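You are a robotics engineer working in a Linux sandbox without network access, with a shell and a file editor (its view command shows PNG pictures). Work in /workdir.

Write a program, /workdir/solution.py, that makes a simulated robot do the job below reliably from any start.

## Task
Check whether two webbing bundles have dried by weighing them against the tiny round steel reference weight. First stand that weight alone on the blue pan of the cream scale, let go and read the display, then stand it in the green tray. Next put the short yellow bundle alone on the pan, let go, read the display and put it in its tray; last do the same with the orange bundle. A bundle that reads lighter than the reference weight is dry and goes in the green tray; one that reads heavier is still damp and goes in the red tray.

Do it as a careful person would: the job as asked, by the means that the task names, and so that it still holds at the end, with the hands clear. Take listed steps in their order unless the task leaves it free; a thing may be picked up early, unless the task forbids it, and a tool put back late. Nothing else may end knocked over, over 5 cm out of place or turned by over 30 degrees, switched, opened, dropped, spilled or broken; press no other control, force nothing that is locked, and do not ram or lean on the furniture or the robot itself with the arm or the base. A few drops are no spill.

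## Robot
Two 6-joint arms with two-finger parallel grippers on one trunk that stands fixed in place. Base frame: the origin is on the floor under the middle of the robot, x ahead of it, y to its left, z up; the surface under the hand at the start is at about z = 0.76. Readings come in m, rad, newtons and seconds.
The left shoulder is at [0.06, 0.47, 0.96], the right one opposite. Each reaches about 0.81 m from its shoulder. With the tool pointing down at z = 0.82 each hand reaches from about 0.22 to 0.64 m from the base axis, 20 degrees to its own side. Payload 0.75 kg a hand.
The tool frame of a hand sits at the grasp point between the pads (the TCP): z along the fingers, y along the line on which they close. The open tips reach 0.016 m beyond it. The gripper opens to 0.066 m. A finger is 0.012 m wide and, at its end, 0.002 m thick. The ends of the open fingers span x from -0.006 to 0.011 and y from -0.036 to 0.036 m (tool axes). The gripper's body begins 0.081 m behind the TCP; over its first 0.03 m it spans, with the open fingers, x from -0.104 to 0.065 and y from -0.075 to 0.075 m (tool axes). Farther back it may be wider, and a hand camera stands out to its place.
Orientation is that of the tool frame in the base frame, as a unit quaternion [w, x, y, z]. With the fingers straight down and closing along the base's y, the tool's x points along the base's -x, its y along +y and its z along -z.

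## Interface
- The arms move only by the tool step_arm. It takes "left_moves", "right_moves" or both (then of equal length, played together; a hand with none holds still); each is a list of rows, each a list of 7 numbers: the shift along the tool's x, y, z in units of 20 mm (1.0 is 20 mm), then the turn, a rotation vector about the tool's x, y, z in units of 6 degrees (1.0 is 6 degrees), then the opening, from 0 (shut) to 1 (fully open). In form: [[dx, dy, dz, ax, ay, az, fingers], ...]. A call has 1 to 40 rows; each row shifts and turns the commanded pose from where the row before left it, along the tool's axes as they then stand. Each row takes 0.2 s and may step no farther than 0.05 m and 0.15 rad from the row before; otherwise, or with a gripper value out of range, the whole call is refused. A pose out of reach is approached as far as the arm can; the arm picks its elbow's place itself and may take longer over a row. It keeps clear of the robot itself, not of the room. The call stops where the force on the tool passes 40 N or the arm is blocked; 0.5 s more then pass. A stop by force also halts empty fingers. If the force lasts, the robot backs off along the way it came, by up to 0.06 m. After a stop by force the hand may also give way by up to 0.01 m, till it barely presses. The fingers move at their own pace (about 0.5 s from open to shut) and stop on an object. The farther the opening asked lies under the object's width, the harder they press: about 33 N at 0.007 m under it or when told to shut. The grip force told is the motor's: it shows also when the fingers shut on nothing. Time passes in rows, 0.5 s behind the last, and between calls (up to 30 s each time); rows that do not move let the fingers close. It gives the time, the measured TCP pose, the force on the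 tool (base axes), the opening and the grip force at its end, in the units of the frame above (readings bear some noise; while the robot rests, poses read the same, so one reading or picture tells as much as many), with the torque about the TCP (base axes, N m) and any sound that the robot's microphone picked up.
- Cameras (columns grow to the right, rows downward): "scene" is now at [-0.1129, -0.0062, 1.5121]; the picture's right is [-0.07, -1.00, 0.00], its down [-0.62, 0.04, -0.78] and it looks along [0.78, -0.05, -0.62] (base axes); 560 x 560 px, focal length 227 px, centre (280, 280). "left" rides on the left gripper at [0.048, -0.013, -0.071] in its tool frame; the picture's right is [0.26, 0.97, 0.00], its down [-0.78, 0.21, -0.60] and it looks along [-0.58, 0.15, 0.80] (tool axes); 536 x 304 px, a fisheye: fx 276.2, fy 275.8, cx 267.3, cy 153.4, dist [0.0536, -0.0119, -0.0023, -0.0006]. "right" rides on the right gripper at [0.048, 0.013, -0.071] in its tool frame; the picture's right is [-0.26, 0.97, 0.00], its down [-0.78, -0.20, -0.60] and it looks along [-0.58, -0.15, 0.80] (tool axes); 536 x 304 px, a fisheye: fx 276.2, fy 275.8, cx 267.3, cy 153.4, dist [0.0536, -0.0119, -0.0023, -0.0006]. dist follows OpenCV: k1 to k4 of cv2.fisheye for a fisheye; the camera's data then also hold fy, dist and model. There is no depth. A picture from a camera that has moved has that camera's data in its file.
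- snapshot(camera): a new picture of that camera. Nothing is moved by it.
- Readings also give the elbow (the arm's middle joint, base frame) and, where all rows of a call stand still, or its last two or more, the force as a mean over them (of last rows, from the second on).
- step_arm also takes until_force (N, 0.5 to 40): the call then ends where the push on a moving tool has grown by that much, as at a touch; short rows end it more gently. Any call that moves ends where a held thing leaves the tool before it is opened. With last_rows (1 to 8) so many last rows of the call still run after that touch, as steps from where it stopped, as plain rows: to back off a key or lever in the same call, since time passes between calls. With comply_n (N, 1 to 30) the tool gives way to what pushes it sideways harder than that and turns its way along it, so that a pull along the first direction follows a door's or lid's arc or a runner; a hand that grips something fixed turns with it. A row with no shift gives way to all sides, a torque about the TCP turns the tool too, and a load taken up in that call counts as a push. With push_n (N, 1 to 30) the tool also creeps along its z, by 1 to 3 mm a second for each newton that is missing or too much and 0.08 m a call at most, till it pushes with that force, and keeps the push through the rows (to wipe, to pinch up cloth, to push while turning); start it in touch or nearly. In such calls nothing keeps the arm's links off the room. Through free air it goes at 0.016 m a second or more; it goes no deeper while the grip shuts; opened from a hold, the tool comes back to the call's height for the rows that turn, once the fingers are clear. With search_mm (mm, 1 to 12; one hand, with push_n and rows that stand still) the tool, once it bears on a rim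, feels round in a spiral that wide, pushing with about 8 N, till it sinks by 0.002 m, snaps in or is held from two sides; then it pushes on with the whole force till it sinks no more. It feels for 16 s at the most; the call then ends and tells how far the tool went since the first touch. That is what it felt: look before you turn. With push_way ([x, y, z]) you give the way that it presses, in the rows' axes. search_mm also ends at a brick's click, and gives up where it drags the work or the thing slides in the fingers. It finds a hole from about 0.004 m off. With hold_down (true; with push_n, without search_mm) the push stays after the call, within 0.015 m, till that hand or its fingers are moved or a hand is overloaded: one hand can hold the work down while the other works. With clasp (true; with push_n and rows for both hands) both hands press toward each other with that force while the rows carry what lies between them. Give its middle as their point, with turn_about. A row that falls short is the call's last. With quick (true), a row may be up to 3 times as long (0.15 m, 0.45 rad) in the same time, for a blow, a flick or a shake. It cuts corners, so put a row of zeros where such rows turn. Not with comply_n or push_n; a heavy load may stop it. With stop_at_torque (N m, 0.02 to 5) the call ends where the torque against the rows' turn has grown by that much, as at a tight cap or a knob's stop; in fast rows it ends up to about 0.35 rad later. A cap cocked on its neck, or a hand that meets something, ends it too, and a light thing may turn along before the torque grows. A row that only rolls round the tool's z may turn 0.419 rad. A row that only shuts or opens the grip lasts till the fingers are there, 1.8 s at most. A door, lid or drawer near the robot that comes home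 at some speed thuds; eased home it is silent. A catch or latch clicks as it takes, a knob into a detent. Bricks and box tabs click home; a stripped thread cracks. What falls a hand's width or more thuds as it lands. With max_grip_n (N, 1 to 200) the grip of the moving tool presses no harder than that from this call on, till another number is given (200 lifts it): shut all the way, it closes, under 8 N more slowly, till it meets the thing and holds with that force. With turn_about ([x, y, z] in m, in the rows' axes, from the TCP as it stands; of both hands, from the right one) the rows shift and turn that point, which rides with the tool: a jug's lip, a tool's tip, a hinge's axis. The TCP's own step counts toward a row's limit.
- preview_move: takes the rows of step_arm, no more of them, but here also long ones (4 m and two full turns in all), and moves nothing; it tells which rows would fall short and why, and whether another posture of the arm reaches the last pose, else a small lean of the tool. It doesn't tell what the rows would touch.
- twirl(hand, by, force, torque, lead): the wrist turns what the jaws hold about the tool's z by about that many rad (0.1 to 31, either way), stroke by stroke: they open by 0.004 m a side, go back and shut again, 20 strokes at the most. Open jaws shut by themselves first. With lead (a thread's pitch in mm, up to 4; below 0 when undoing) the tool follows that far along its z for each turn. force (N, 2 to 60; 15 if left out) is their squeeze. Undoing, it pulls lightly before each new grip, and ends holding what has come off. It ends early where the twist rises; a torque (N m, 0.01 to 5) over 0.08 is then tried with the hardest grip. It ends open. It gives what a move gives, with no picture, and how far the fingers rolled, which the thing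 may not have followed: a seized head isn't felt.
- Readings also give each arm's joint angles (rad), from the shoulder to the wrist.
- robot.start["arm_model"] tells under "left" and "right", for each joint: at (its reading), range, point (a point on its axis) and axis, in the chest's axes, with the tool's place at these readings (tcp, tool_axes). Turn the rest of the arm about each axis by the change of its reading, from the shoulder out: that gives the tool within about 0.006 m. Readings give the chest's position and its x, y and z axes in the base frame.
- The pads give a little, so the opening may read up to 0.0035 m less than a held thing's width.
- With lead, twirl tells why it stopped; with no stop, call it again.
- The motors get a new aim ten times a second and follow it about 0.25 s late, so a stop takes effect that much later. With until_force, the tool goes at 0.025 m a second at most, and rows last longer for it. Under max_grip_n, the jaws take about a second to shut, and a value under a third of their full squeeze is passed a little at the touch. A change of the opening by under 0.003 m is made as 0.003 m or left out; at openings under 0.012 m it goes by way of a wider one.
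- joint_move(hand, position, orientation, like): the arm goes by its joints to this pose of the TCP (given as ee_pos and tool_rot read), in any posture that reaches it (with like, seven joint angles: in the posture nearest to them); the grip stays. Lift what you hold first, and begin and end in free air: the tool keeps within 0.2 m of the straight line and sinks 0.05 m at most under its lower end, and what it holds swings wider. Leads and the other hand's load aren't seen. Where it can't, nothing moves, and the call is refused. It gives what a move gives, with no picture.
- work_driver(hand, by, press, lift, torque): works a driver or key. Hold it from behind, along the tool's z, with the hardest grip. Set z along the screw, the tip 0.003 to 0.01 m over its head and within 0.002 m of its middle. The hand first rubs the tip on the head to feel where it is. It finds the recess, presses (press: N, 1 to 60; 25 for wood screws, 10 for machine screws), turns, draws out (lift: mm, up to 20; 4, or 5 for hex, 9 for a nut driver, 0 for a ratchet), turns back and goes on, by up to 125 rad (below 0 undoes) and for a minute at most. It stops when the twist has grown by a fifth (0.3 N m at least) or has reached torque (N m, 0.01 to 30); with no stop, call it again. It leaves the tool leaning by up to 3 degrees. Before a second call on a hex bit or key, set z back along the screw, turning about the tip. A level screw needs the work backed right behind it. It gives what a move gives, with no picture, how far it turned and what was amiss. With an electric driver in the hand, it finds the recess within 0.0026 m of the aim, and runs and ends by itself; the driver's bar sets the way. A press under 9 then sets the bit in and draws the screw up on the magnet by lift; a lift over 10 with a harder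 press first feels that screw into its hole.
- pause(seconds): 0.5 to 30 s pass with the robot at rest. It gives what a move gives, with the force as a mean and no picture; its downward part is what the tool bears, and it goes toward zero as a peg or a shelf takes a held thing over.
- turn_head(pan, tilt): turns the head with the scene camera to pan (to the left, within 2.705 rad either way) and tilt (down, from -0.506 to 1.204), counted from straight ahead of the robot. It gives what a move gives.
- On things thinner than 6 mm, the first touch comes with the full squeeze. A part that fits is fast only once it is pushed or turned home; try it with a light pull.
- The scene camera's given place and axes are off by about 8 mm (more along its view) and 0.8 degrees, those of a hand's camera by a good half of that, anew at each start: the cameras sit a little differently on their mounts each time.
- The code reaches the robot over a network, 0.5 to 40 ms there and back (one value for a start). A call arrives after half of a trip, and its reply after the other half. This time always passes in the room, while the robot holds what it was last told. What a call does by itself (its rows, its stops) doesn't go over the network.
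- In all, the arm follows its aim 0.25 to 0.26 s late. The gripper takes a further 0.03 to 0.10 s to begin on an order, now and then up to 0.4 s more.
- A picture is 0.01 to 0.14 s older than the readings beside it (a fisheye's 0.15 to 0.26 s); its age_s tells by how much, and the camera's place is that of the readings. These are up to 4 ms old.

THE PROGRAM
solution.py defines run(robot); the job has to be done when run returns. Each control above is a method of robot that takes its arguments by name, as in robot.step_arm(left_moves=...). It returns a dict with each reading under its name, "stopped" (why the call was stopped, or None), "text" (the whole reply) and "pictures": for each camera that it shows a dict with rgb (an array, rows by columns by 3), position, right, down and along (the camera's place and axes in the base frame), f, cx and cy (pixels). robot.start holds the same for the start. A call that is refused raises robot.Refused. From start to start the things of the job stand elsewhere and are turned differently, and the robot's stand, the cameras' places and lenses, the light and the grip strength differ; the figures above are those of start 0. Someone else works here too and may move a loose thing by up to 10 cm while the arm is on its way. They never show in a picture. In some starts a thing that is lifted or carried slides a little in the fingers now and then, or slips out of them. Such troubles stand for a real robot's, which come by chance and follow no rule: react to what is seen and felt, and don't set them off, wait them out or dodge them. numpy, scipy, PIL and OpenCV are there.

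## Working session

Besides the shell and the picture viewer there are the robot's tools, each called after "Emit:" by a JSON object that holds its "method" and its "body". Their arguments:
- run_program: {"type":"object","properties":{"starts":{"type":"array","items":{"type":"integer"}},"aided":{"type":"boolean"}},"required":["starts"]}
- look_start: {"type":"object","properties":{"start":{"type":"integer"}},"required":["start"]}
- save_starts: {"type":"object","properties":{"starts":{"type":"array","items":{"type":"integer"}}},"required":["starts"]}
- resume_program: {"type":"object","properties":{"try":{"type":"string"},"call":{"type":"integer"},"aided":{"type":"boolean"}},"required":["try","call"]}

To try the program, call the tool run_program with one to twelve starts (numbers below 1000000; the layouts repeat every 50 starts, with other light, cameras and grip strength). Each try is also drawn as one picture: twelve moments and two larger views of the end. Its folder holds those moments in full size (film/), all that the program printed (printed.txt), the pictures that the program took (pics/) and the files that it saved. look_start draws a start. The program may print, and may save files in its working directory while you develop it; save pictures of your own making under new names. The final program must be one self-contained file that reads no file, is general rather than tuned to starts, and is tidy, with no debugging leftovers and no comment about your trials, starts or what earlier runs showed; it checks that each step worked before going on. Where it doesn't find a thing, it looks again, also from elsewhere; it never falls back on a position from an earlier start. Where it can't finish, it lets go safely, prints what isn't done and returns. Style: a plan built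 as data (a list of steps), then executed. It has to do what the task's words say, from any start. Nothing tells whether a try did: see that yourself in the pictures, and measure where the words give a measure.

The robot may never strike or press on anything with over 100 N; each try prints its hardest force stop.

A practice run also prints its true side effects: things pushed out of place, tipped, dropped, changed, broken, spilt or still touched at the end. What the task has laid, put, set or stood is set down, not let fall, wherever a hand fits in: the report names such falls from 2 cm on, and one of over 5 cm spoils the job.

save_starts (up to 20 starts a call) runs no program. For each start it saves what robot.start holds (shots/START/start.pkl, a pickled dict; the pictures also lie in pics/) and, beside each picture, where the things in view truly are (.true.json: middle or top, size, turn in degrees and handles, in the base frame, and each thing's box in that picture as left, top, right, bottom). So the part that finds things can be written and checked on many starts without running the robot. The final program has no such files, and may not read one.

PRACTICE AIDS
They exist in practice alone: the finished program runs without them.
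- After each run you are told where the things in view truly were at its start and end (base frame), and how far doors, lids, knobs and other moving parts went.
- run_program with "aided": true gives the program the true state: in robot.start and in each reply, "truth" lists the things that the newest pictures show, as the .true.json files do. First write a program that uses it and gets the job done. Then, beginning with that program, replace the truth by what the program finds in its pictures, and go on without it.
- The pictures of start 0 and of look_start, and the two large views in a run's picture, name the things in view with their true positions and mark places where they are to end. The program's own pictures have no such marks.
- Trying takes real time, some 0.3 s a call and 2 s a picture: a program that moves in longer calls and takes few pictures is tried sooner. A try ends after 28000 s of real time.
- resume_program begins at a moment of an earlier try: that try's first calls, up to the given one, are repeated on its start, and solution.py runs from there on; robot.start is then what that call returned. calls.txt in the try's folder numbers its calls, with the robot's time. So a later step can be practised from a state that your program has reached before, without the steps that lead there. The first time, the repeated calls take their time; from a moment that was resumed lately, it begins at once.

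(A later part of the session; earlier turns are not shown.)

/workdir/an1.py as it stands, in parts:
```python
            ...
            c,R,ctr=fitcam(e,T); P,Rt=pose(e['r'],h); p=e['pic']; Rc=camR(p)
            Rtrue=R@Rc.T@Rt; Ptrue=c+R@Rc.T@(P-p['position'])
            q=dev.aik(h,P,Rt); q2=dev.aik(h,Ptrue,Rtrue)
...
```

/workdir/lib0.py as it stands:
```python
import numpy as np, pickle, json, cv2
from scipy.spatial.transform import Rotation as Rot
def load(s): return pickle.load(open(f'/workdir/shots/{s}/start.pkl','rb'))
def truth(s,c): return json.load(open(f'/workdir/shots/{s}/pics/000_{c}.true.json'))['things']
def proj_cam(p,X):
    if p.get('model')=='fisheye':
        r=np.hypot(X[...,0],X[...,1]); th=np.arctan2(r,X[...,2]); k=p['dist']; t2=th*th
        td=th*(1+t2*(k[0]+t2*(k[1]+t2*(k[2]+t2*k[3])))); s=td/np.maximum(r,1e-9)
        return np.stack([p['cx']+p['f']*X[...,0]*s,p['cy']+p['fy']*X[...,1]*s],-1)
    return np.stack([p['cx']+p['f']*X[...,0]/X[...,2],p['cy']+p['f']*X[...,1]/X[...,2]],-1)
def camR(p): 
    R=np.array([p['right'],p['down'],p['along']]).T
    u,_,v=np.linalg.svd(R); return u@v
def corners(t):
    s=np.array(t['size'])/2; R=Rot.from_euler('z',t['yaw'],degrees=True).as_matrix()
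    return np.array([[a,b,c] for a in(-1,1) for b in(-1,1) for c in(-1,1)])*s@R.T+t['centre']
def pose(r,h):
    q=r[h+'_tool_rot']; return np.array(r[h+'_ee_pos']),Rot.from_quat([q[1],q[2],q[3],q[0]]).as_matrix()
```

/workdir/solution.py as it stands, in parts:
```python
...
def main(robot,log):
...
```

```bash
cd /workdir && mkdir -p src && cat > src/a_head.py <<'EOF'
"""Weigh two webbing bundles against a steel reference weight and sort them into trays."""
import copy
from functools import cached_property
from itertools import product

import cv2
import numpy as np
from scipy.spatial.transform import Rotation

# Each step names a method of Job and gives its arguments.
PLAN = [
    ("survey",),
    ("put", "weight", "scale"),
    ("read", "weight"),
    ("put", "weight", "green"),
    ("put", "yellow", "scale"),
    ("read", "yellow"),
    ("sort", "yellow"),
    ("put", "orange", "scale"),
    ("read", "orange"),
    ("sort", "orange"),
    ("finish",),
]

# ------------------------------------------------------------------ what the things are like
# Metres and radians. A thing's frame lies in the middle of its underside, with z up.

TABLE_Z = 0.76
HANDS = ("left", "right")
TRAYS = ("green", "red")
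BUNDLES = ("yellow", "orange")
LOADS = ("weight",) + BUNDLES
SIZE = {
    "weight": np.array([0.024, 0.024, 0.040]),
    "yellow": np.array([0.154, 0.040, 0.025]),
    "orange": np.array([0.190, 0.060, 0.030]),
    "green": np.array([0.224, 0.244, 0.060]),
    "red": np.array([0.224, 0.244, 0.060]),
    "scale": np.array([0.380, 0.310, 0.104]),
}
TRAY_WALL, TRAY_FLOOR = 0.010, 0.004
CRATE_HEIGHT = 0.13
PAN_MIDDLE, PAN_HALF = np.array([0.055, 0.0, 0.104]), np.array([0.13, 0.15])
# Corners of the dark front panel and of the lit display, as the reader sees them, clockwise from top left.
PANEL = np.array([[-0.095, 0.14, 0.093], [-0.095, -0.14, 0.093], [-0.18, -0.14, 0.046], [-0.18, 0.14, 0.046]])
DISPLAY = np.array([[-0.118, 0.11, 0.081], [-0.118, -0.02, 0.081], [-0.155, -0.02, 0.061], [-0.155, 0.11, 0.061]])
# Rims of the weight: radius, height and half the arc that shows toward the viewer.
WEIGHT_RIMS = [(0.008, 0.040, np.pi), (0.012, 0.025, 1.9)]
# Hue, leeway of the hue (degrees) and least saturation (of 255).
COLOUR = {"green": (128, 26, 60), "red": (1, 11, 80), "orange": (22, 10, 80),
          "yellow": (49, 13, 80), "blue": (225, 20, 100)}

# ------------------------------------------------------------------ what the robot is like

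SHOULDER = {"left": np.array([0.06, 0.47, 0.96]), "right": np.array([0.06, -0.47, 0.96])}
UPPER_ARM, FOREARM, WRIST_TO_TCP = np.array([0.06, 0.0, 0.3]), 0.3, 0.2
FULL_OPENING = 0.066
# Outline of an open finger as the hand camera sees it, in the tool frame.
FINGER_OUTLINE = np.array([[13.7, 45.9, -10], [8.4, 33, 17.6], [-2, 33, 17.6], [-16.2, 36.6, -25]]) / 1000
EOF
cat > src/b_geom.py <<'EOF'


# ------------------------------------------------------------------ frames and kinematics

inverse = np.linalg.inv


def shift(x=0.0, y=0.0, z=0.0):
    """Frames that are only shifted; the arguments may be arrays."""
    frames = np.zeros(np.broadcast(x, y, z).shape + (4, 4)) + np.eye(4)
    frames[..., 0, 3], frames[..., 1, 3], frames[..., 2, 3] = x, y, z
    return frames


def turn(axis, angle):
    """Frames that are only turned about "x", "y" or "z"; the angle may be an array."""
    i, j = {"x": (1, 2), "y": (2, 0), "z": (0, 1)}[axis]
    frames = np.zeros(np.shape(angle) + (4, 4)) + np.eye(4)
    frames[..., i, i] = frames[..., j, j] = np.cos(angle)
    frames[..., j, i], frames[..., i, j] = np.sin(angle), -np.sin(angle)
    return frames


def frame(position, axes):
    result = shift(*position)
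    result[:3, :3] = axes
    return result


def nudge(step):
    """The frame reached by a shift and a rotation vector."""
    return frame(step[:3], cv2.Rodrigues(np.array(step[3:], float))[0])


def step_between(a, b):
    """The shift and rotation vector, in the axes of frame a, that lead to frame b."""
    step = inverse(a) @ b
    return np.r_[step[:3, 3], Rotation.from_matrix(step[:3, :3]).as_rotvec()]


def placed(frames, points):
    return points @ np.swapaxes(frames[..., :3, :3], -1, -2) + frames[..., None, :3, 3]


def unit(vectors):
    return vectors / np.maximum(np.linalg.norm(vectors, axis=-1, keepdims=True), 1e-12)


def grid(*axes):
    return np.stack(np.meshgrid(*axes, indexing="ij"), -1).reshape(-1, len(axes))


def span(half, step):
    """Evenly spaced values from -half to half, with zero among them."""
    return np.linspace(-half, half, 2 * int(np.ceil(half / step)) + 1)


def pointing(heading, tilt):
    """Tool orientation that points down, with the tips leaning by tilt toward the heading."""
    return turn("z", heading) @ turn("y", np.pi - tilt)


def forward(hand, joints):
    """Tool frames for joint angles. Both arms count their angles the way the right one does."""
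    q = np.moveaxis(joints, -1, 0)
    elbow = shift(*SHOULDER[hand]) @ turn("z", q[0]) @ turn("y", q[1]) @ shift(*UPPER_ARM)
    wrist = elbow @ turn("y", q[2]) @ shift(z=FOREARM)
    return wrist @ turn("z", q[3]) @ turn("y", q[4]) @ turn("z", q[5]) @ shift(z=WRIST_TO_TCP)


def joints_for(hand, tools):
    """Joint angles for tool frames; the elbow is straight where they are out of reach."""
    x, y, z = np.moveaxis(tools[..., :3, 3] - WRIST_TO_TCP * tools[..., :3, 2] - SHOULDER[hand], -1, 0)
    upper, crook = np.linalg.norm(UPPER_ARM), np.arctan2(UPPER_ARM[0], UPPER_ARM[2])
    bend = np.arccos(np.clip((x * x + y * y + z * z - upper ** 2 - FOREARM ** 2) / (2 * upper * FOREARM), -1, 1))
    waist = np.arctan2(y, x)
    lean = np.arctan2(np.hypot(x, y), z) - np.arctan2(FOREARM * np.sin(bend), upper + FOREARM * np.cos(bend))
    rest = turn("y", -lean - bend) @ turn("z", -waist) @ tools
    return np.stack([waist, lean - crook, bend + crook, np.arctan2(rest[..., 1, 2], rest[..., 0, 2]),
                     np.arccos(np.clip(rest[..., 2, 2], -1, 1)), np.arctan2(rest[..., 2, 1], -rest[..., 2, 0])], -1)
EOF
cat > src/c_pic.py <<'EOF'


# ------------------------------------------------------------------ pictures

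class Picture:
    """One picture with its lens, and the posture of the arm that took it."""

    def __init__(self, camera, data, joints=None):
        self.camera, self.joints = camera, joints
        self.rgb = np.ascontiguousarray(data["rgb"], np.uint8)
        axes = Rotation.from_matrix(np.array([data["right"], data["down"], data["along"]]).T).as_matrix()
        self.given_pose = frame(data["position"], axes)
        self.focal = np.array([data["f"], data.get("fy", data["f"])])
        self.centre = np.array([data["cx"], data["cy"]])
        self.bulge = np.r_[np.array(data["dist"])[::-1], 1.0] if data.get("model") == "fisheye" else None
        self.size = np.array(self.rgb.shape[1::-1])

    def project(self, points):
        """Pixels of points in the camera's frame."""
        if self.bulge is None:
            return self.centre + self.focal * points[..., :2] / np.maximum(points[..., 2:], 1e-6)
        radius = np.maximum(np.linalg.norm(points[..., :2], axis=-1, keepdims=True), 1e-9)
        angle = np.minimum(np.arctan2(radius, points[..., 2:]), 1.5)
        return self.centre + self.focal * points[..., :2] * angle * np.polyval(self.bulge, angle ** 2) / radius

    def rays(self, pixels):
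        """Unit directions of pixels in the camera's frame."""
        flat = (pixels - self.centre) / self.focal
        if self.bulge is None:
            return unit(np.c_[flat, np.ones(len(flat))])
        angle = radius = np.linalg.norm(flat, axis=1)
        for _ in range(6):
            angle = radius / np.polyval(self.bulge, angle ** 2)
        return np.c_[unit(flat) * np.sin(angle)[:, None], np.cos(angle)]

    def shows(self, pixels, margin=2):
        return np.all((pixels >= margin) & (pixels <= self.size - 1 - margin), axis=-1)

    @staticmethod
    def sample(image, pixels):
        """Values of an image at a table (rows by columns by 2) of pixels; zero outside."""
        pixels = np.clip(pixels, -9, 9999).astype(np.float32)
        return cv2.remap(image, pixels[..., 0], pixels[..., 1], cv2.INTER_LINEAR)

    @cached_property
    def smooth(self):
        return cv2.GaussianBlur(self.rgb.astype(np.float32), (0, 0), 0.7)

    @cached_property
    def hsv(self):
        return cv2.cvtColor(self.smooth, cv2.COLOR_RGB2HSV) * np.float32([1, 255, 1])

    def coloured(self, name):
        hue, leeway, saturation = COLOUR[name]
        match = ((np.abs((self.hsv[..., 0] - hue + 180) % 360 - 180) < leeway)
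                 & (self.hsv[..., 1] > saturation) & (self.hsv[..., 2] > 40))
        return cv2.morphologyEx(match.astype(np.uint8), cv2.MORPH_OPEN, np.ones((3, 3)))

    @cached_property
    def robot_mask(self):
        """Pixels on or beside the robot's black parts."""
        dark = ((self.hsv[..., 2] < 70) & (np.ptp(self.smooth, axis=2) < 22)).astype(np.uint8)
        return cv2.dilate(cv2.morphologyEx(dark, cv2.MORPH_OPEN, np.ones((5, 5))), np.ones((9, 9)))

    @cached_property
    def _gradients(self):
        """Colour gradients as a doubled-angle vector, their squared size, and the size that grain alone gives."""
        gx, gy = (cv2.Sobel(self.smooth, cv2.CV_32F, *order) / 8 for order in ((1, 0), (0, 1)))
        xx, yy, xy = (gx * gx).sum(2), (gy * gy).sum(2), (gx * gy).sum(2)
        return np.dstack([xx - yy, 2 * xy]), xx + yy, float(np.sqrt(np.percentile(xx + yy, 30)))

    @property
    def grain(self):
        return max(self._gradients[2], 0.6)

    @cached_property
    def edge_field(self):
        """Direction of the edges as a doubled-angle vector whose length nears 1 on a clear edge."""
        doubled, power, _ = self._gradients
        return doubled / (power + (5 * self.grain) ** 2)[..., None]


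class Outline:
    """Sharp edges of a thing, as points with a direction, in the thing's frame."""

    def __init__(self, points, directions):
        self.points, self.directions = points, unit(directions)

    @classmethod
    def of_lines(cls, lines, spacing):
        points, directions = [], []
        for a, b in lines:
            count = max(4, round(np.linalg.norm(b - a) / spacing))
            points += [a + (b - a) * (k + 0.5) / count for k in range(count)]
            directions += [b - a] * count
        return cls(np.array(points), np.array(directions))

    @classmethod
    def of_polygons(cls, polygons, spacing):
        return cls.of_lines([line for p in polygons for line in zip(p, np.roll(p, 1, axis=0))], spacing)

    @classmethod
    def of_weight(cls, viewer):
        facing = np.arctan2(viewer[1], viewer[0])
        rims = [(radius, height, facing + arc * k) for radius, height, arc in WEIGHT_RIMS
                for k in np.linspace(-0.95, 0.95, 20)]
        radius, height, angle = np.array(rims).T
        return cls(np.c_[radius * np.cos(angle), radius * np.sin(angle), height],
                   np.c_[-np.sin(angle), np.cos(angle), 0 * angle])

    def seen(self, picture, views):
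        """Pixels and normals of the edges, for frames of the thing in the camera's frame."""
        pixels = picture.project(placed(views, self.points))
        along = unit(picture.project(placed(views, self.points + 1e-4 * self.directions)) - pixels)
        return pixels, along[..., ::-1] * [-1, 1]

    def match(self, picture, views):
        """For each of many views, how well the picture has these edges: 0 by chance, 1 at best."""
        scores = []
        for batch in np.array_split(views, len(views) // 4000 + 1):
            pixels, normals = self.seen(picture, batch)
            field, (nx, ny) = picture.sample(picture.edge_field, pixels), np.moveaxis(normals, -1, 0)
            scores.append((field[..., 0] * (nx * nx - ny * ny) + field[..., 1] * 2 * nx * ny).mean(1))
        return np.concatenate(scores)

    def misfit(self, picture, view, reach):
        """Pair the edges with those in the picture; gives their distances in pixels as a function of the view."""
        pixels, normals = self.seen(picture, view)
        offsets = span(reach, 0.2)
        probes = pixels[:, None] + offsets[:, None] * normals[:, None]
        contrast = np.linalg.norm(picture.sample(picture.smooth, probes + normals[:, None])
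                                  - picture.sample(picture.smooth, probes - normals[:, None]), axis=-1)
        best = np.argmax(contrast * (1 - 0.3 * (offsets / reach) ** 2), axis=1)
        found = pixels + offsets[best, None] * normals
        clear = ((contrast.max(1) > 7 * picture.grain) & (np.abs(offsets[best]) < reach - 0.1)
                 & picture.shows(pixels, reach + 2))
        points, found, normals = self.points[clear], found[clear], normals[clear]
        return lambda view: ((picture.project(placed(view, points)) - found) * normals).sum(1)


def outside_box(rays, view, size):
    """Angles by which rays miss a box; negative for those that meet it."""
    half = size / 2
    viewer = inverse(view)[:3, 3] - [0, 0, half[2]]
    planes = []
    for (k, i, j), side_i, side_j in product(((0, 1, 2), (1, 2, 0), (2, 0, 1)), (-1, 1), (-1, 1)):
        to_i, to_j = side_i * half[i] - viewer[i], side_j * half[j] - viewer[j]
        if (side_i * to_i < 0) != (side_j * to_j < 0):
            normal = np.zeros(3)
            normal[i], normal[j] = -to_j, to_i
            planes.append(normal if normal @ viewer > 0 else -normal)
    if not planes:
        return np.ones(len(rays))
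    return (rays @ view[:3, :3] @ unit(np.array(planes)).T).max(1)


FINGERS = Outline.of_lines([(a * [1, side, 1], b * [1, side, 1]) for side in (1, -1)
                            for a, b in zip(FINGER_OUTLINE, FINGER_OUTLINE[1:])], 0.0025)
PAN = PAN_MIDDLE + np.array([[1, 1, 0], [1, -1, 0], [-1, -1, 0], [-1, 1, 0]]) * np.r_[PAN_HALF, 0]
SCALE_TOP = Outline.of_polygons([PAN, PANEL, DISPLAY], 0.02)
SCALE_FRONT = Outline.of_polygons([DISPLAY], 0.006)
EOF
cat > build.sh <<'EOF'
#!/bin/sh
cd /workdir && cat src/[a-z]_*.py > main.py
EOF
chmod +x build.sh && ./build.sh && python -c "
from main import *
from lib0 import load,pose
d=load(3)
for h in HANDS:
    T=frame(*pose(d,h)); q=joints_for(h,T); print(q,d[h+'_joint angles'],np.abs(forward(h,q)-T).max())
"
```

```text
[-9.37539698e-01  4.42897958e-01  1.08072780e+00  1.09456724e-03
  1.62957733e+00 -9.35481739e-01] [0.937, 0.447, 0.0, 1.077, 0.0, 1.632, 0.934] 2.220446049250313e-16
[ 0.72282511  0.17989451  1.40003402 -0.00221989  1.57427632  0.72083138] [0.723, 0.182, 0.0, 1.398, 0.0, 1.574, 0.719] 2.220446049250313e-16
```

```bash
cd /workdir && cat > src/d_belief.py <<'EOF'


# ------------------------------------------------------------------ what is known, and how well

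class Belief:
    """A Kalman filter over where things stand, how the cameras sit, and how far the joints are off their readings."""

    PARTS = HANDS + ("left camera", "right camera", "scene camera") + tuple(SIZE)
    SLOT = {name: np.arange(6 * k, 6 * k + 6) for k, name in enumerate(PARTS)}
    SETTLED = np.array([0.004, 0.004, 0.0004, 0.004, 0.004, 0.06])
    SHIFTED = np.array([0.05, 0.05, 0.0004, 0.004, 0.004, 0.5])

    def __init__(self):
        self.mean, self.covariance = np.zeros(6 * len(self.PARTS)), np.eye(6 * len(self.PARTS))
        self.base = {}
        self.holder = {}
        for hand in HANDS:
            self.reset(hand, None, [0.012, 0.015, 0.015, 0.03, 0.03, 0.07])
            self.mean[self.SLOT[hand][1]] = 0.02

    def copy(self):
        return copy.deepcopy(self)

    def reset(self, name, pose, spread, holder=None):
        """Forget a part and start anew from a pose; that of a held thing is given in its holder's tool frame."""
        slot = self.SLOT[name]
        self.base[name], self.holder[name], self.mean[slot] = pose, holder, 0
        self.covariance[slot], self.covariance[:, slot] = 0, 0
        self.loosen(name, spread)

    def loosen(self, name, spread):
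        self.covariance[self.SLOT[name], self.SLOT[name]] += np.square(spread)

    def knows(self, name):
        return name in self.base

    def pose(self, name, mean=None):
        return self.base[name] @ nudge((self.mean if mean is None else mean)[self.SLOT[name]])

    def joint_errors(self, hand):
        return self.mean[self.SLOT[hand]]

    def camera(self, picture, mean=None):
        """Frame of the camera that took a picture."""
        mean = self.mean if mean is None else mean
        pose = self.pose(picture.camera + " camera", mean)
        if picture.camera == "scene":
            return pose
        return forward(picture.camera, picture.joints + mean[self.SLOT[picture.camera]]) @ pose

    def _rides_along(self, picture, name):
        return name == "fingers" or self.holder[name] == picture.camera

    def view(self, picture, name, mean=None):
        """Frame of a thing, or of the camera's own fingers, in the camera's frame."""
        pose = np.eye(4) if name == "fingers" else self.pose(name, mean)
        if self._rides_along(picture, name):
            return inverse(self.pose(picture.camera + " camera", mean)) @ pose
        return inverse(self.camera(picture, mean)) @ pose

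    def refined(self, picture, name, misfit, noise, tolerances):
        """The belief that best explains a misfit (pixels, as a function of the view), and what that costs.

        All pixels together count like a dozen independent ones with the given noise; those beyond
        the tolerance, which shrinks from round to round, count for little.
        """
        parts = [picture.camera + " camera"] + [name] * (name != "fingers")
        if picture.camera != "scene" and not self._rides_along(picture, name):
            parts.append(picture.camera)
        slots = np.concatenate([self.SLOT[part] for part in parts])
        gain = self.covariance[:, slots] @ inverse(np.linalg.cholesky(self.covariance[np.ix_(slots, slots)])).T
        z, identity, small = np.zeros(len(slots)), np.eye(len(slots)), 1e-5
        for tolerance in tolerances:
            mean = self.mean + gain @ z
            view = self.view(picture, name, mean)
            errors = misfit(view)
            by_view = np.array([misfit(view @ nudge(small * axis)) - errors for axis in np.eye(6)]).T / small
            steps = inverse(view) @ [self.view(picture, name, mean + small * column) for column in gain.T] / small
            slopes = by_view @ steps[:, [0, 1, 2, 2, 0, 1], [3, 3, 3, 1, 2, 0]].T
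            worth = min(1.0, 12 / max(len(errors), 1)) / noise ** 2
            weights = worth / (1 + (errors / tolerance) ** 2)
            curvature = identity + slopes.T @ (weights[:, None] * slopes)
            z = z - np.linalg.solve(curvature, z + slopes.T @ (weights * errors))
        result = self.copy()
        result.mean = self.mean + gain @ z
        result.covariance = self.covariance - gain @ (identity - inverse(curvature)) @ gain.T
        errors = misfit(result.view(picture, name))
        return result, z @ z + worth * tolerance ** 2 * np.log1p((errors / tolerance) ** 2).sum()

    def on_level(self, picture, pixels, height):
        """Where the rays of pixels meet a level plane; far away for those that do not."""
        camera = self.camera(picture)
        rays = picture.rays(pixels) @ camera[:3, :3].T
        return camera[:3, 3] + rays * ((height - camera[2, 3]) / np.minimum(rays[:, 2], -1e-3))[:, None]

    def support(self, position):
        """What a thing at this position lies on, and the height of that surface."""
        for name in ("scale",) + TRAYS:
            if self.knows(name):
                local = placed(inverse(self.pose(name)), np.r_[position[:2], TABLE_Z][None])[0]
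                if name == "scale" and np.all(np.abs(local - PAN_MIDDLE)[:2] < PAN_HALF):
                    return name, TABLE_Z + PAN_MIDDLE[2]
                if name in TRAYS and np.all(np.abs(local[:2]) < SIZE[name][:2] / 2):
                    return name, TABLE_Z + TRAY_FLOOR
        return "table", TABLE_Z
EOF
./build.sh; cat > col2.py <<'EOF'
from main import *
from lib0 import load,truth,pose
import pickle
ims=[]
for s in [5,9,14,27,44,49,24,15]:
    d=load(s); p=Picture('scene',d['pictures']['scene'])
    t=[t for t in truth(s,'scene') if t['name']=='webbing bundle' and abs(t['size'][0]-.19)<1e-3 and t['size'][2]<.035][0]
    u,v=p.project(placed(inverse(p.given_pose),np.array([t['centre']])))[0].astype(int)
    c=p.rgb[v-30:v+30,u-65:u+45]; m=p.coloured('orange')[v-30:v+30,u-65:u+45]
    ims.append(cv2.resize(np.hstack([c,c*m[...,None]]),None,fx=4,fy=4,interpolation=cv2.INTER_NEAREST))
cv2.imwrite('v/m.png',np.vstack([np.hstack(ims[i:i+2]) for i in range(0,8,2)])[...,::-1])
D=pickle.load(open('runs/006_start1/log.pkl','rb'))
E=[e for e in D['log'] if e['kind']=='snap' and e['tag'][0] in 'oy']
print([e['tag'] for e in E])
ims=[]
for e in E:
    p=Picture('x',e['pic']); m=p.coloured('orange' if e['tag'][0]=='o' else 'yellow'); im=p.rgb.copy()
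    cs,_=cv2.findContours(m,cv2.RETR_EXTERNAL,cv2.CHAIN_APPROX_NONE); cv2.drawContours(im,cs,-1,(0,255,255)); ims.append(im)
ims=ims[-9:]
while len(ims)%3: ims.append(ims[0]*0)
cv2.imwrite('v/s.png',np.vstack([np.hstack(ims[i:i+3]) for i in range(0,len(ims),3)])[...,::-1])
EOF
python col2.py
```

```text
['y0', 'y1', 'y2', 'y3', 'y4', 'y5', 'y6', 'y7', 'y8', 'y9', 'y10', 'o0', 'o1', 'o2', 'o2', 'o3']Traceback (most recent call last):
  File "/workdir/col2.py", line 21, in <module>
    cv2.imwrite('v/s.png',np.vstack([np.hstack(ims[i:i+3]) for i in range(0,len(ims),3)])[...,::-1])
                                     ~~~~~~~~~^^^^^^^^^^^^
    return _nx.concatenate(arrs, 1, dtype=dtype, casting=casting)
           ~~~~~~~~~~~~~~~^^^^^^^^^^^^^^^^^^^^^^^^^^^^^^^^^^^^^^^
ValueError: all the input array dimensions except for the concatenation axis must match exactly, but along dimension 0, the array at index 0 has size 304 and the array at index 1 has size 560
```

View /workdir/v/m.png

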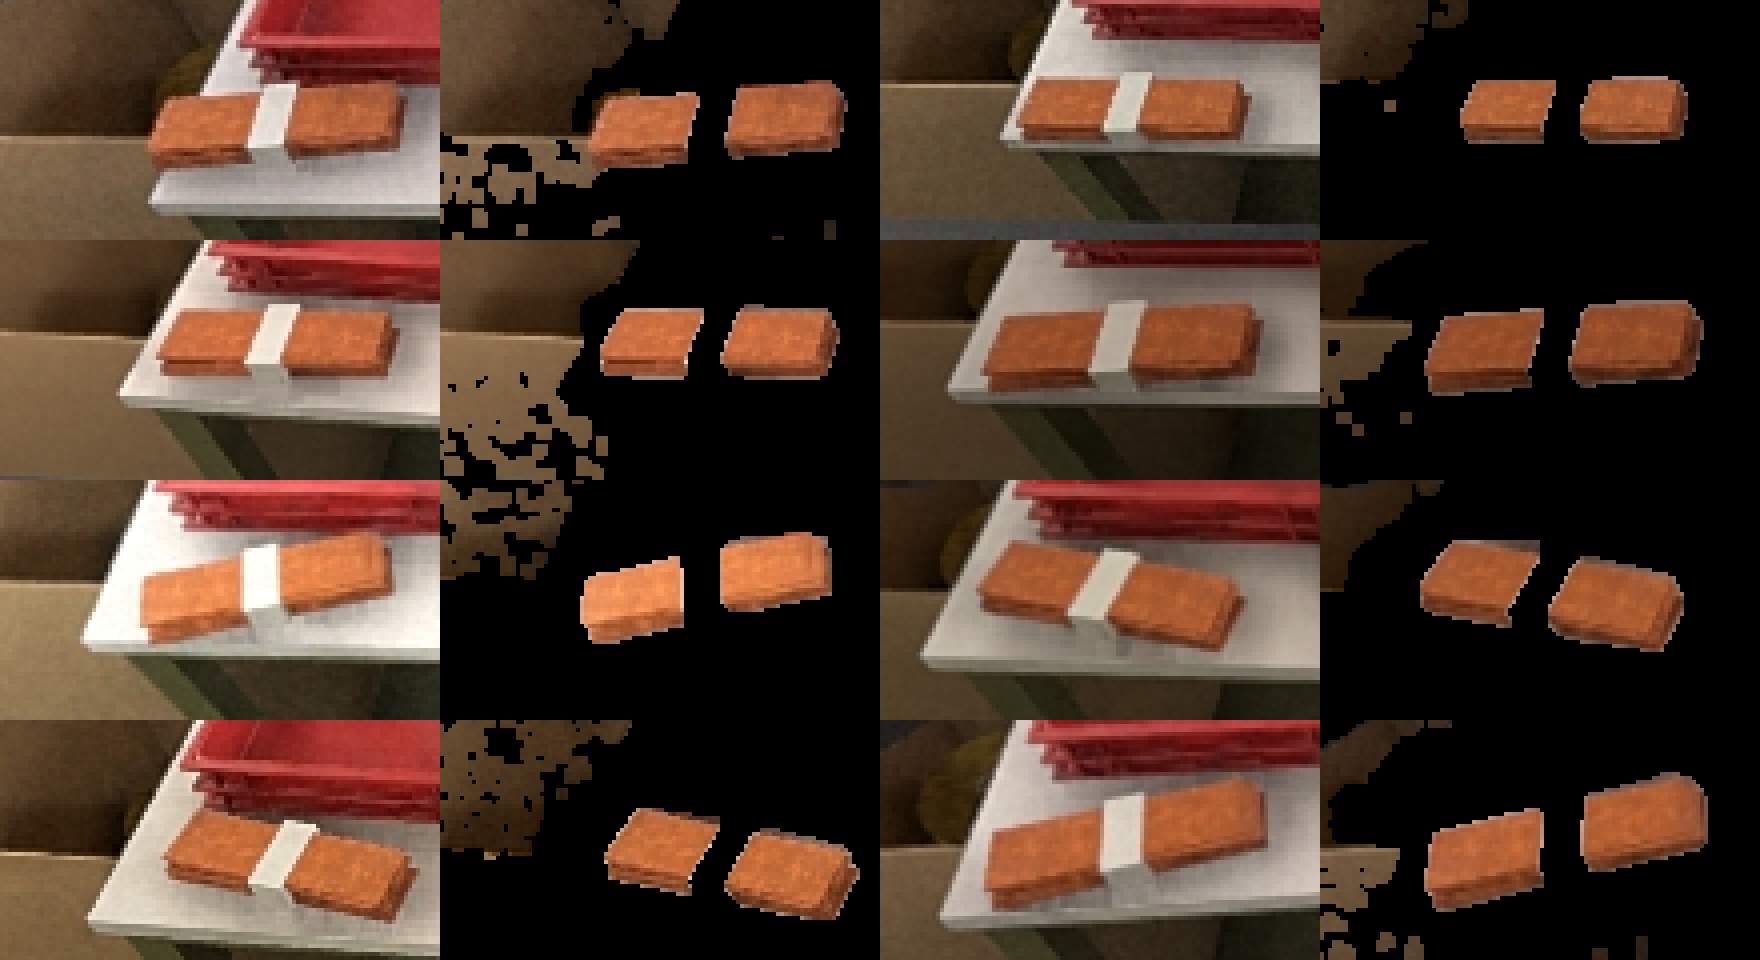

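View /workdir/v/s.png

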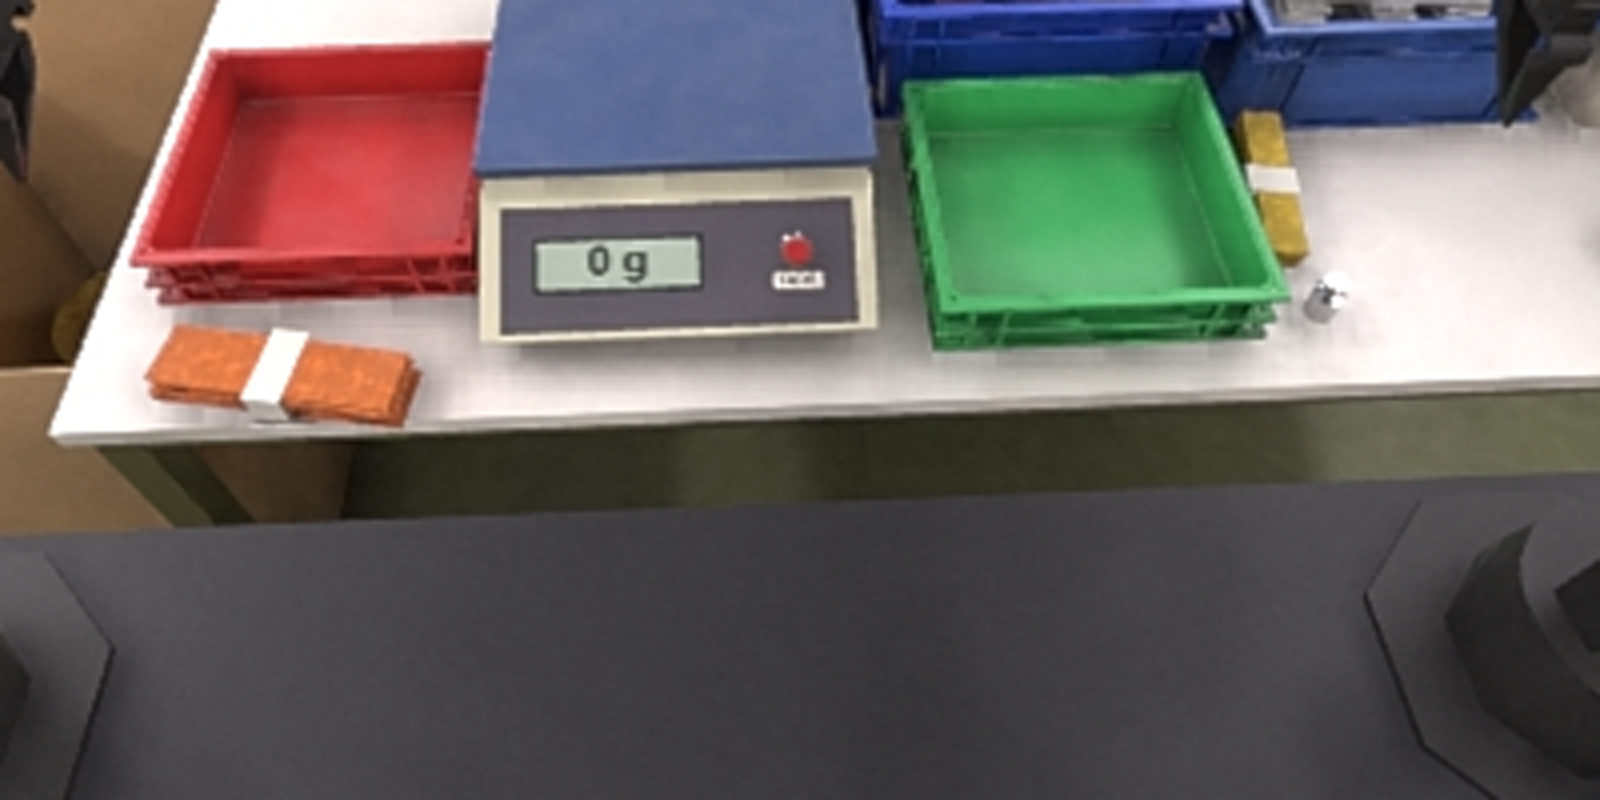

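```bash
cd /workdir && cat > col3.py <<'EOF'
from main import *
from lib0 import load,truth,pose
import pickle
np.set_printoptions(suppress=True,precision=0,linewidth=200)
S={k:[] for k in ['orange','card','card2','red','yellow']}
for s in range(50):
    d=load(s); p=Picture('scene',d['pictures']['scene']); V=inverse(p.given_pose)
    T=truth(s,'scene')
    def add(k,c,yaw,xs,ys):
        P=placed(shift(*c)@turn('z',np.radians(yaw)),np.c_[grid(xs,ys),np.zeros(len(xs)*len(ys))])
        h=p.sample(p.smooth,p.project(placed(V,P))[None]); h=cv2.cvtColor(h,cv2.COLOR_RGB2HSV)[0]*[1,255,1]; h[:,0]=(h[:,0]+180)%360-180
        if np.median(h[:,1])>60: S[k].append(np.median(h,0))
    t=[t for t in T if t['name']=='webbing bundle' and abs(t['size'][0]-.19)<1e-3 and t['size'][2]<.035][0]
    add('orange',np.array(t['centre'])+[0,0,.015],t['yaw'],[-.06,-.05,-.04,.04,.05,.06],[-.01,0,.01])
    r=[t for t in T if t['name']=='red reject tray'][0]['top']
    add('card',[0.32,r[1]+.24,.76],0,[-.01,0,.01],[-.01,0,.01]); add('card2',[0.45,r[1]+.3,.76],0,[-.01,0,.01],[-.01,0,.01]); add('red',r,0,[-.03,0,.03],[0,.03,.06])
    t=[t for t in T if t['name']=='webbing bundle' and abs(t['size'][0]-.154)<1e-3][0]
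    add('yellow',np.array(t['centre'])+[0,0,.012],t['yaw'],[-.05,-.04,.04,.05],[-.005,0,.005])
for k,v in S.items(): print(k,len(v),np.percentile(v,[0,10,50,90,100],axis=0).T.tolist().__repr__()[:0],*np.percentile(v,[0,10,50,90,100],axis=0).T)
D=pickle.load(open('runs/006_start1/log.pkl','rb'))
E=[e for e in D['log'] if e['kind']=='snap' and e['tag'][0] in 'oy' and e['cam']!='scene']
ims=[]
for e in E:
    p=Picture('x',e['pic']); m=p.coloured('orange' if e['tag'][0]=='o' else 'yellow'); im=p.rgb.copy()
    print(e['tag'],np.percentile(p.hsv[m>0],[5,50,95],axis=0).T.ravel() if m.any() else '')
    cs,_=cv2.findContours(m,cv2.RETR_EXTERNAL,cv2.CHAIN_APPROX_NONE); cv2.drawContours(im,cs,-1,(0,255,255)); ims.append(im)
ims=ims[-12:]
cv2.imwrite('v/s.png',np.vstack([np.hstack(ims[i:i+3]) for i in range(0,len(ims),3)])[...,::-1])
EOF
python col3.py
```

```text
orange 50  [20. 20. 21. 22. 23.] [138. 166. 177. 185. 193.] [146. 170. 191. 227. 242.]
card 50  [30. 31. 33. 36. 40.] [ 79.  96. 115. 125. 137.] [ 84.  98. 121. 143. 177.]
card2 41  [28. 29. 30. 33. 35.] [ 73. 110. 137. 158. 164.] [ 40.  53.  73. 100. 118.]
red 50  [-3. -1.  1.  3.  3.] [161. 166. 175. 184. 190.] [139. 158. 177. 210. 229.]
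yellow 50  [40. 43. 45. 50. 54.] [ 77. 117. 157. 168. 190.] [105. 137. 169. 209. 239.]
y0 [ 43.  45.  61.  82. 171. 187.  74. 155. 196.]
y1 [ 43.  45.  60.  82. 145. 195.  56. 108. 182.]
y2 [ 42.  44.  46. 103. 153. 196.  64. 102. 161.]
y3 [ 41.  44.  46. 103. 170. 208.  48.  87. 151.]
y4 [ 41.  44.  46. 123. 177. 204.  53.  94. 138.]
y5 [ 43.  46.  59.  86. 181. 195.  86. 136. 167.]
y6 [ 36.  37.  39.  96. 117. 150.  55. 140. 163.]
y7 [ 36.  38.  45.  88. 114. 149.  44.  76. 156.]
y8 [ 36.  38.  54.  88. 119. 149.  49.  85. 142.]
y9 [ 45.  54.  61.  82.  96. 130.  41.  52.  83.]
y10 [ 47.  53.  61.  83. 101. 120.  44.  58.  84.]
o0 [ 21.  24.  25. 100. 176. 185. 154. 228. 240.]
o1 [ 13.  23.  25.  97. 165. 182.  54. 227. 239.]
o2 [ 16.  22.  24.  91. 171. 184.  51. 203. 219.]
o3 [ 18.  22.  24.  98. 174. 184.  52. 187. 207.]
```

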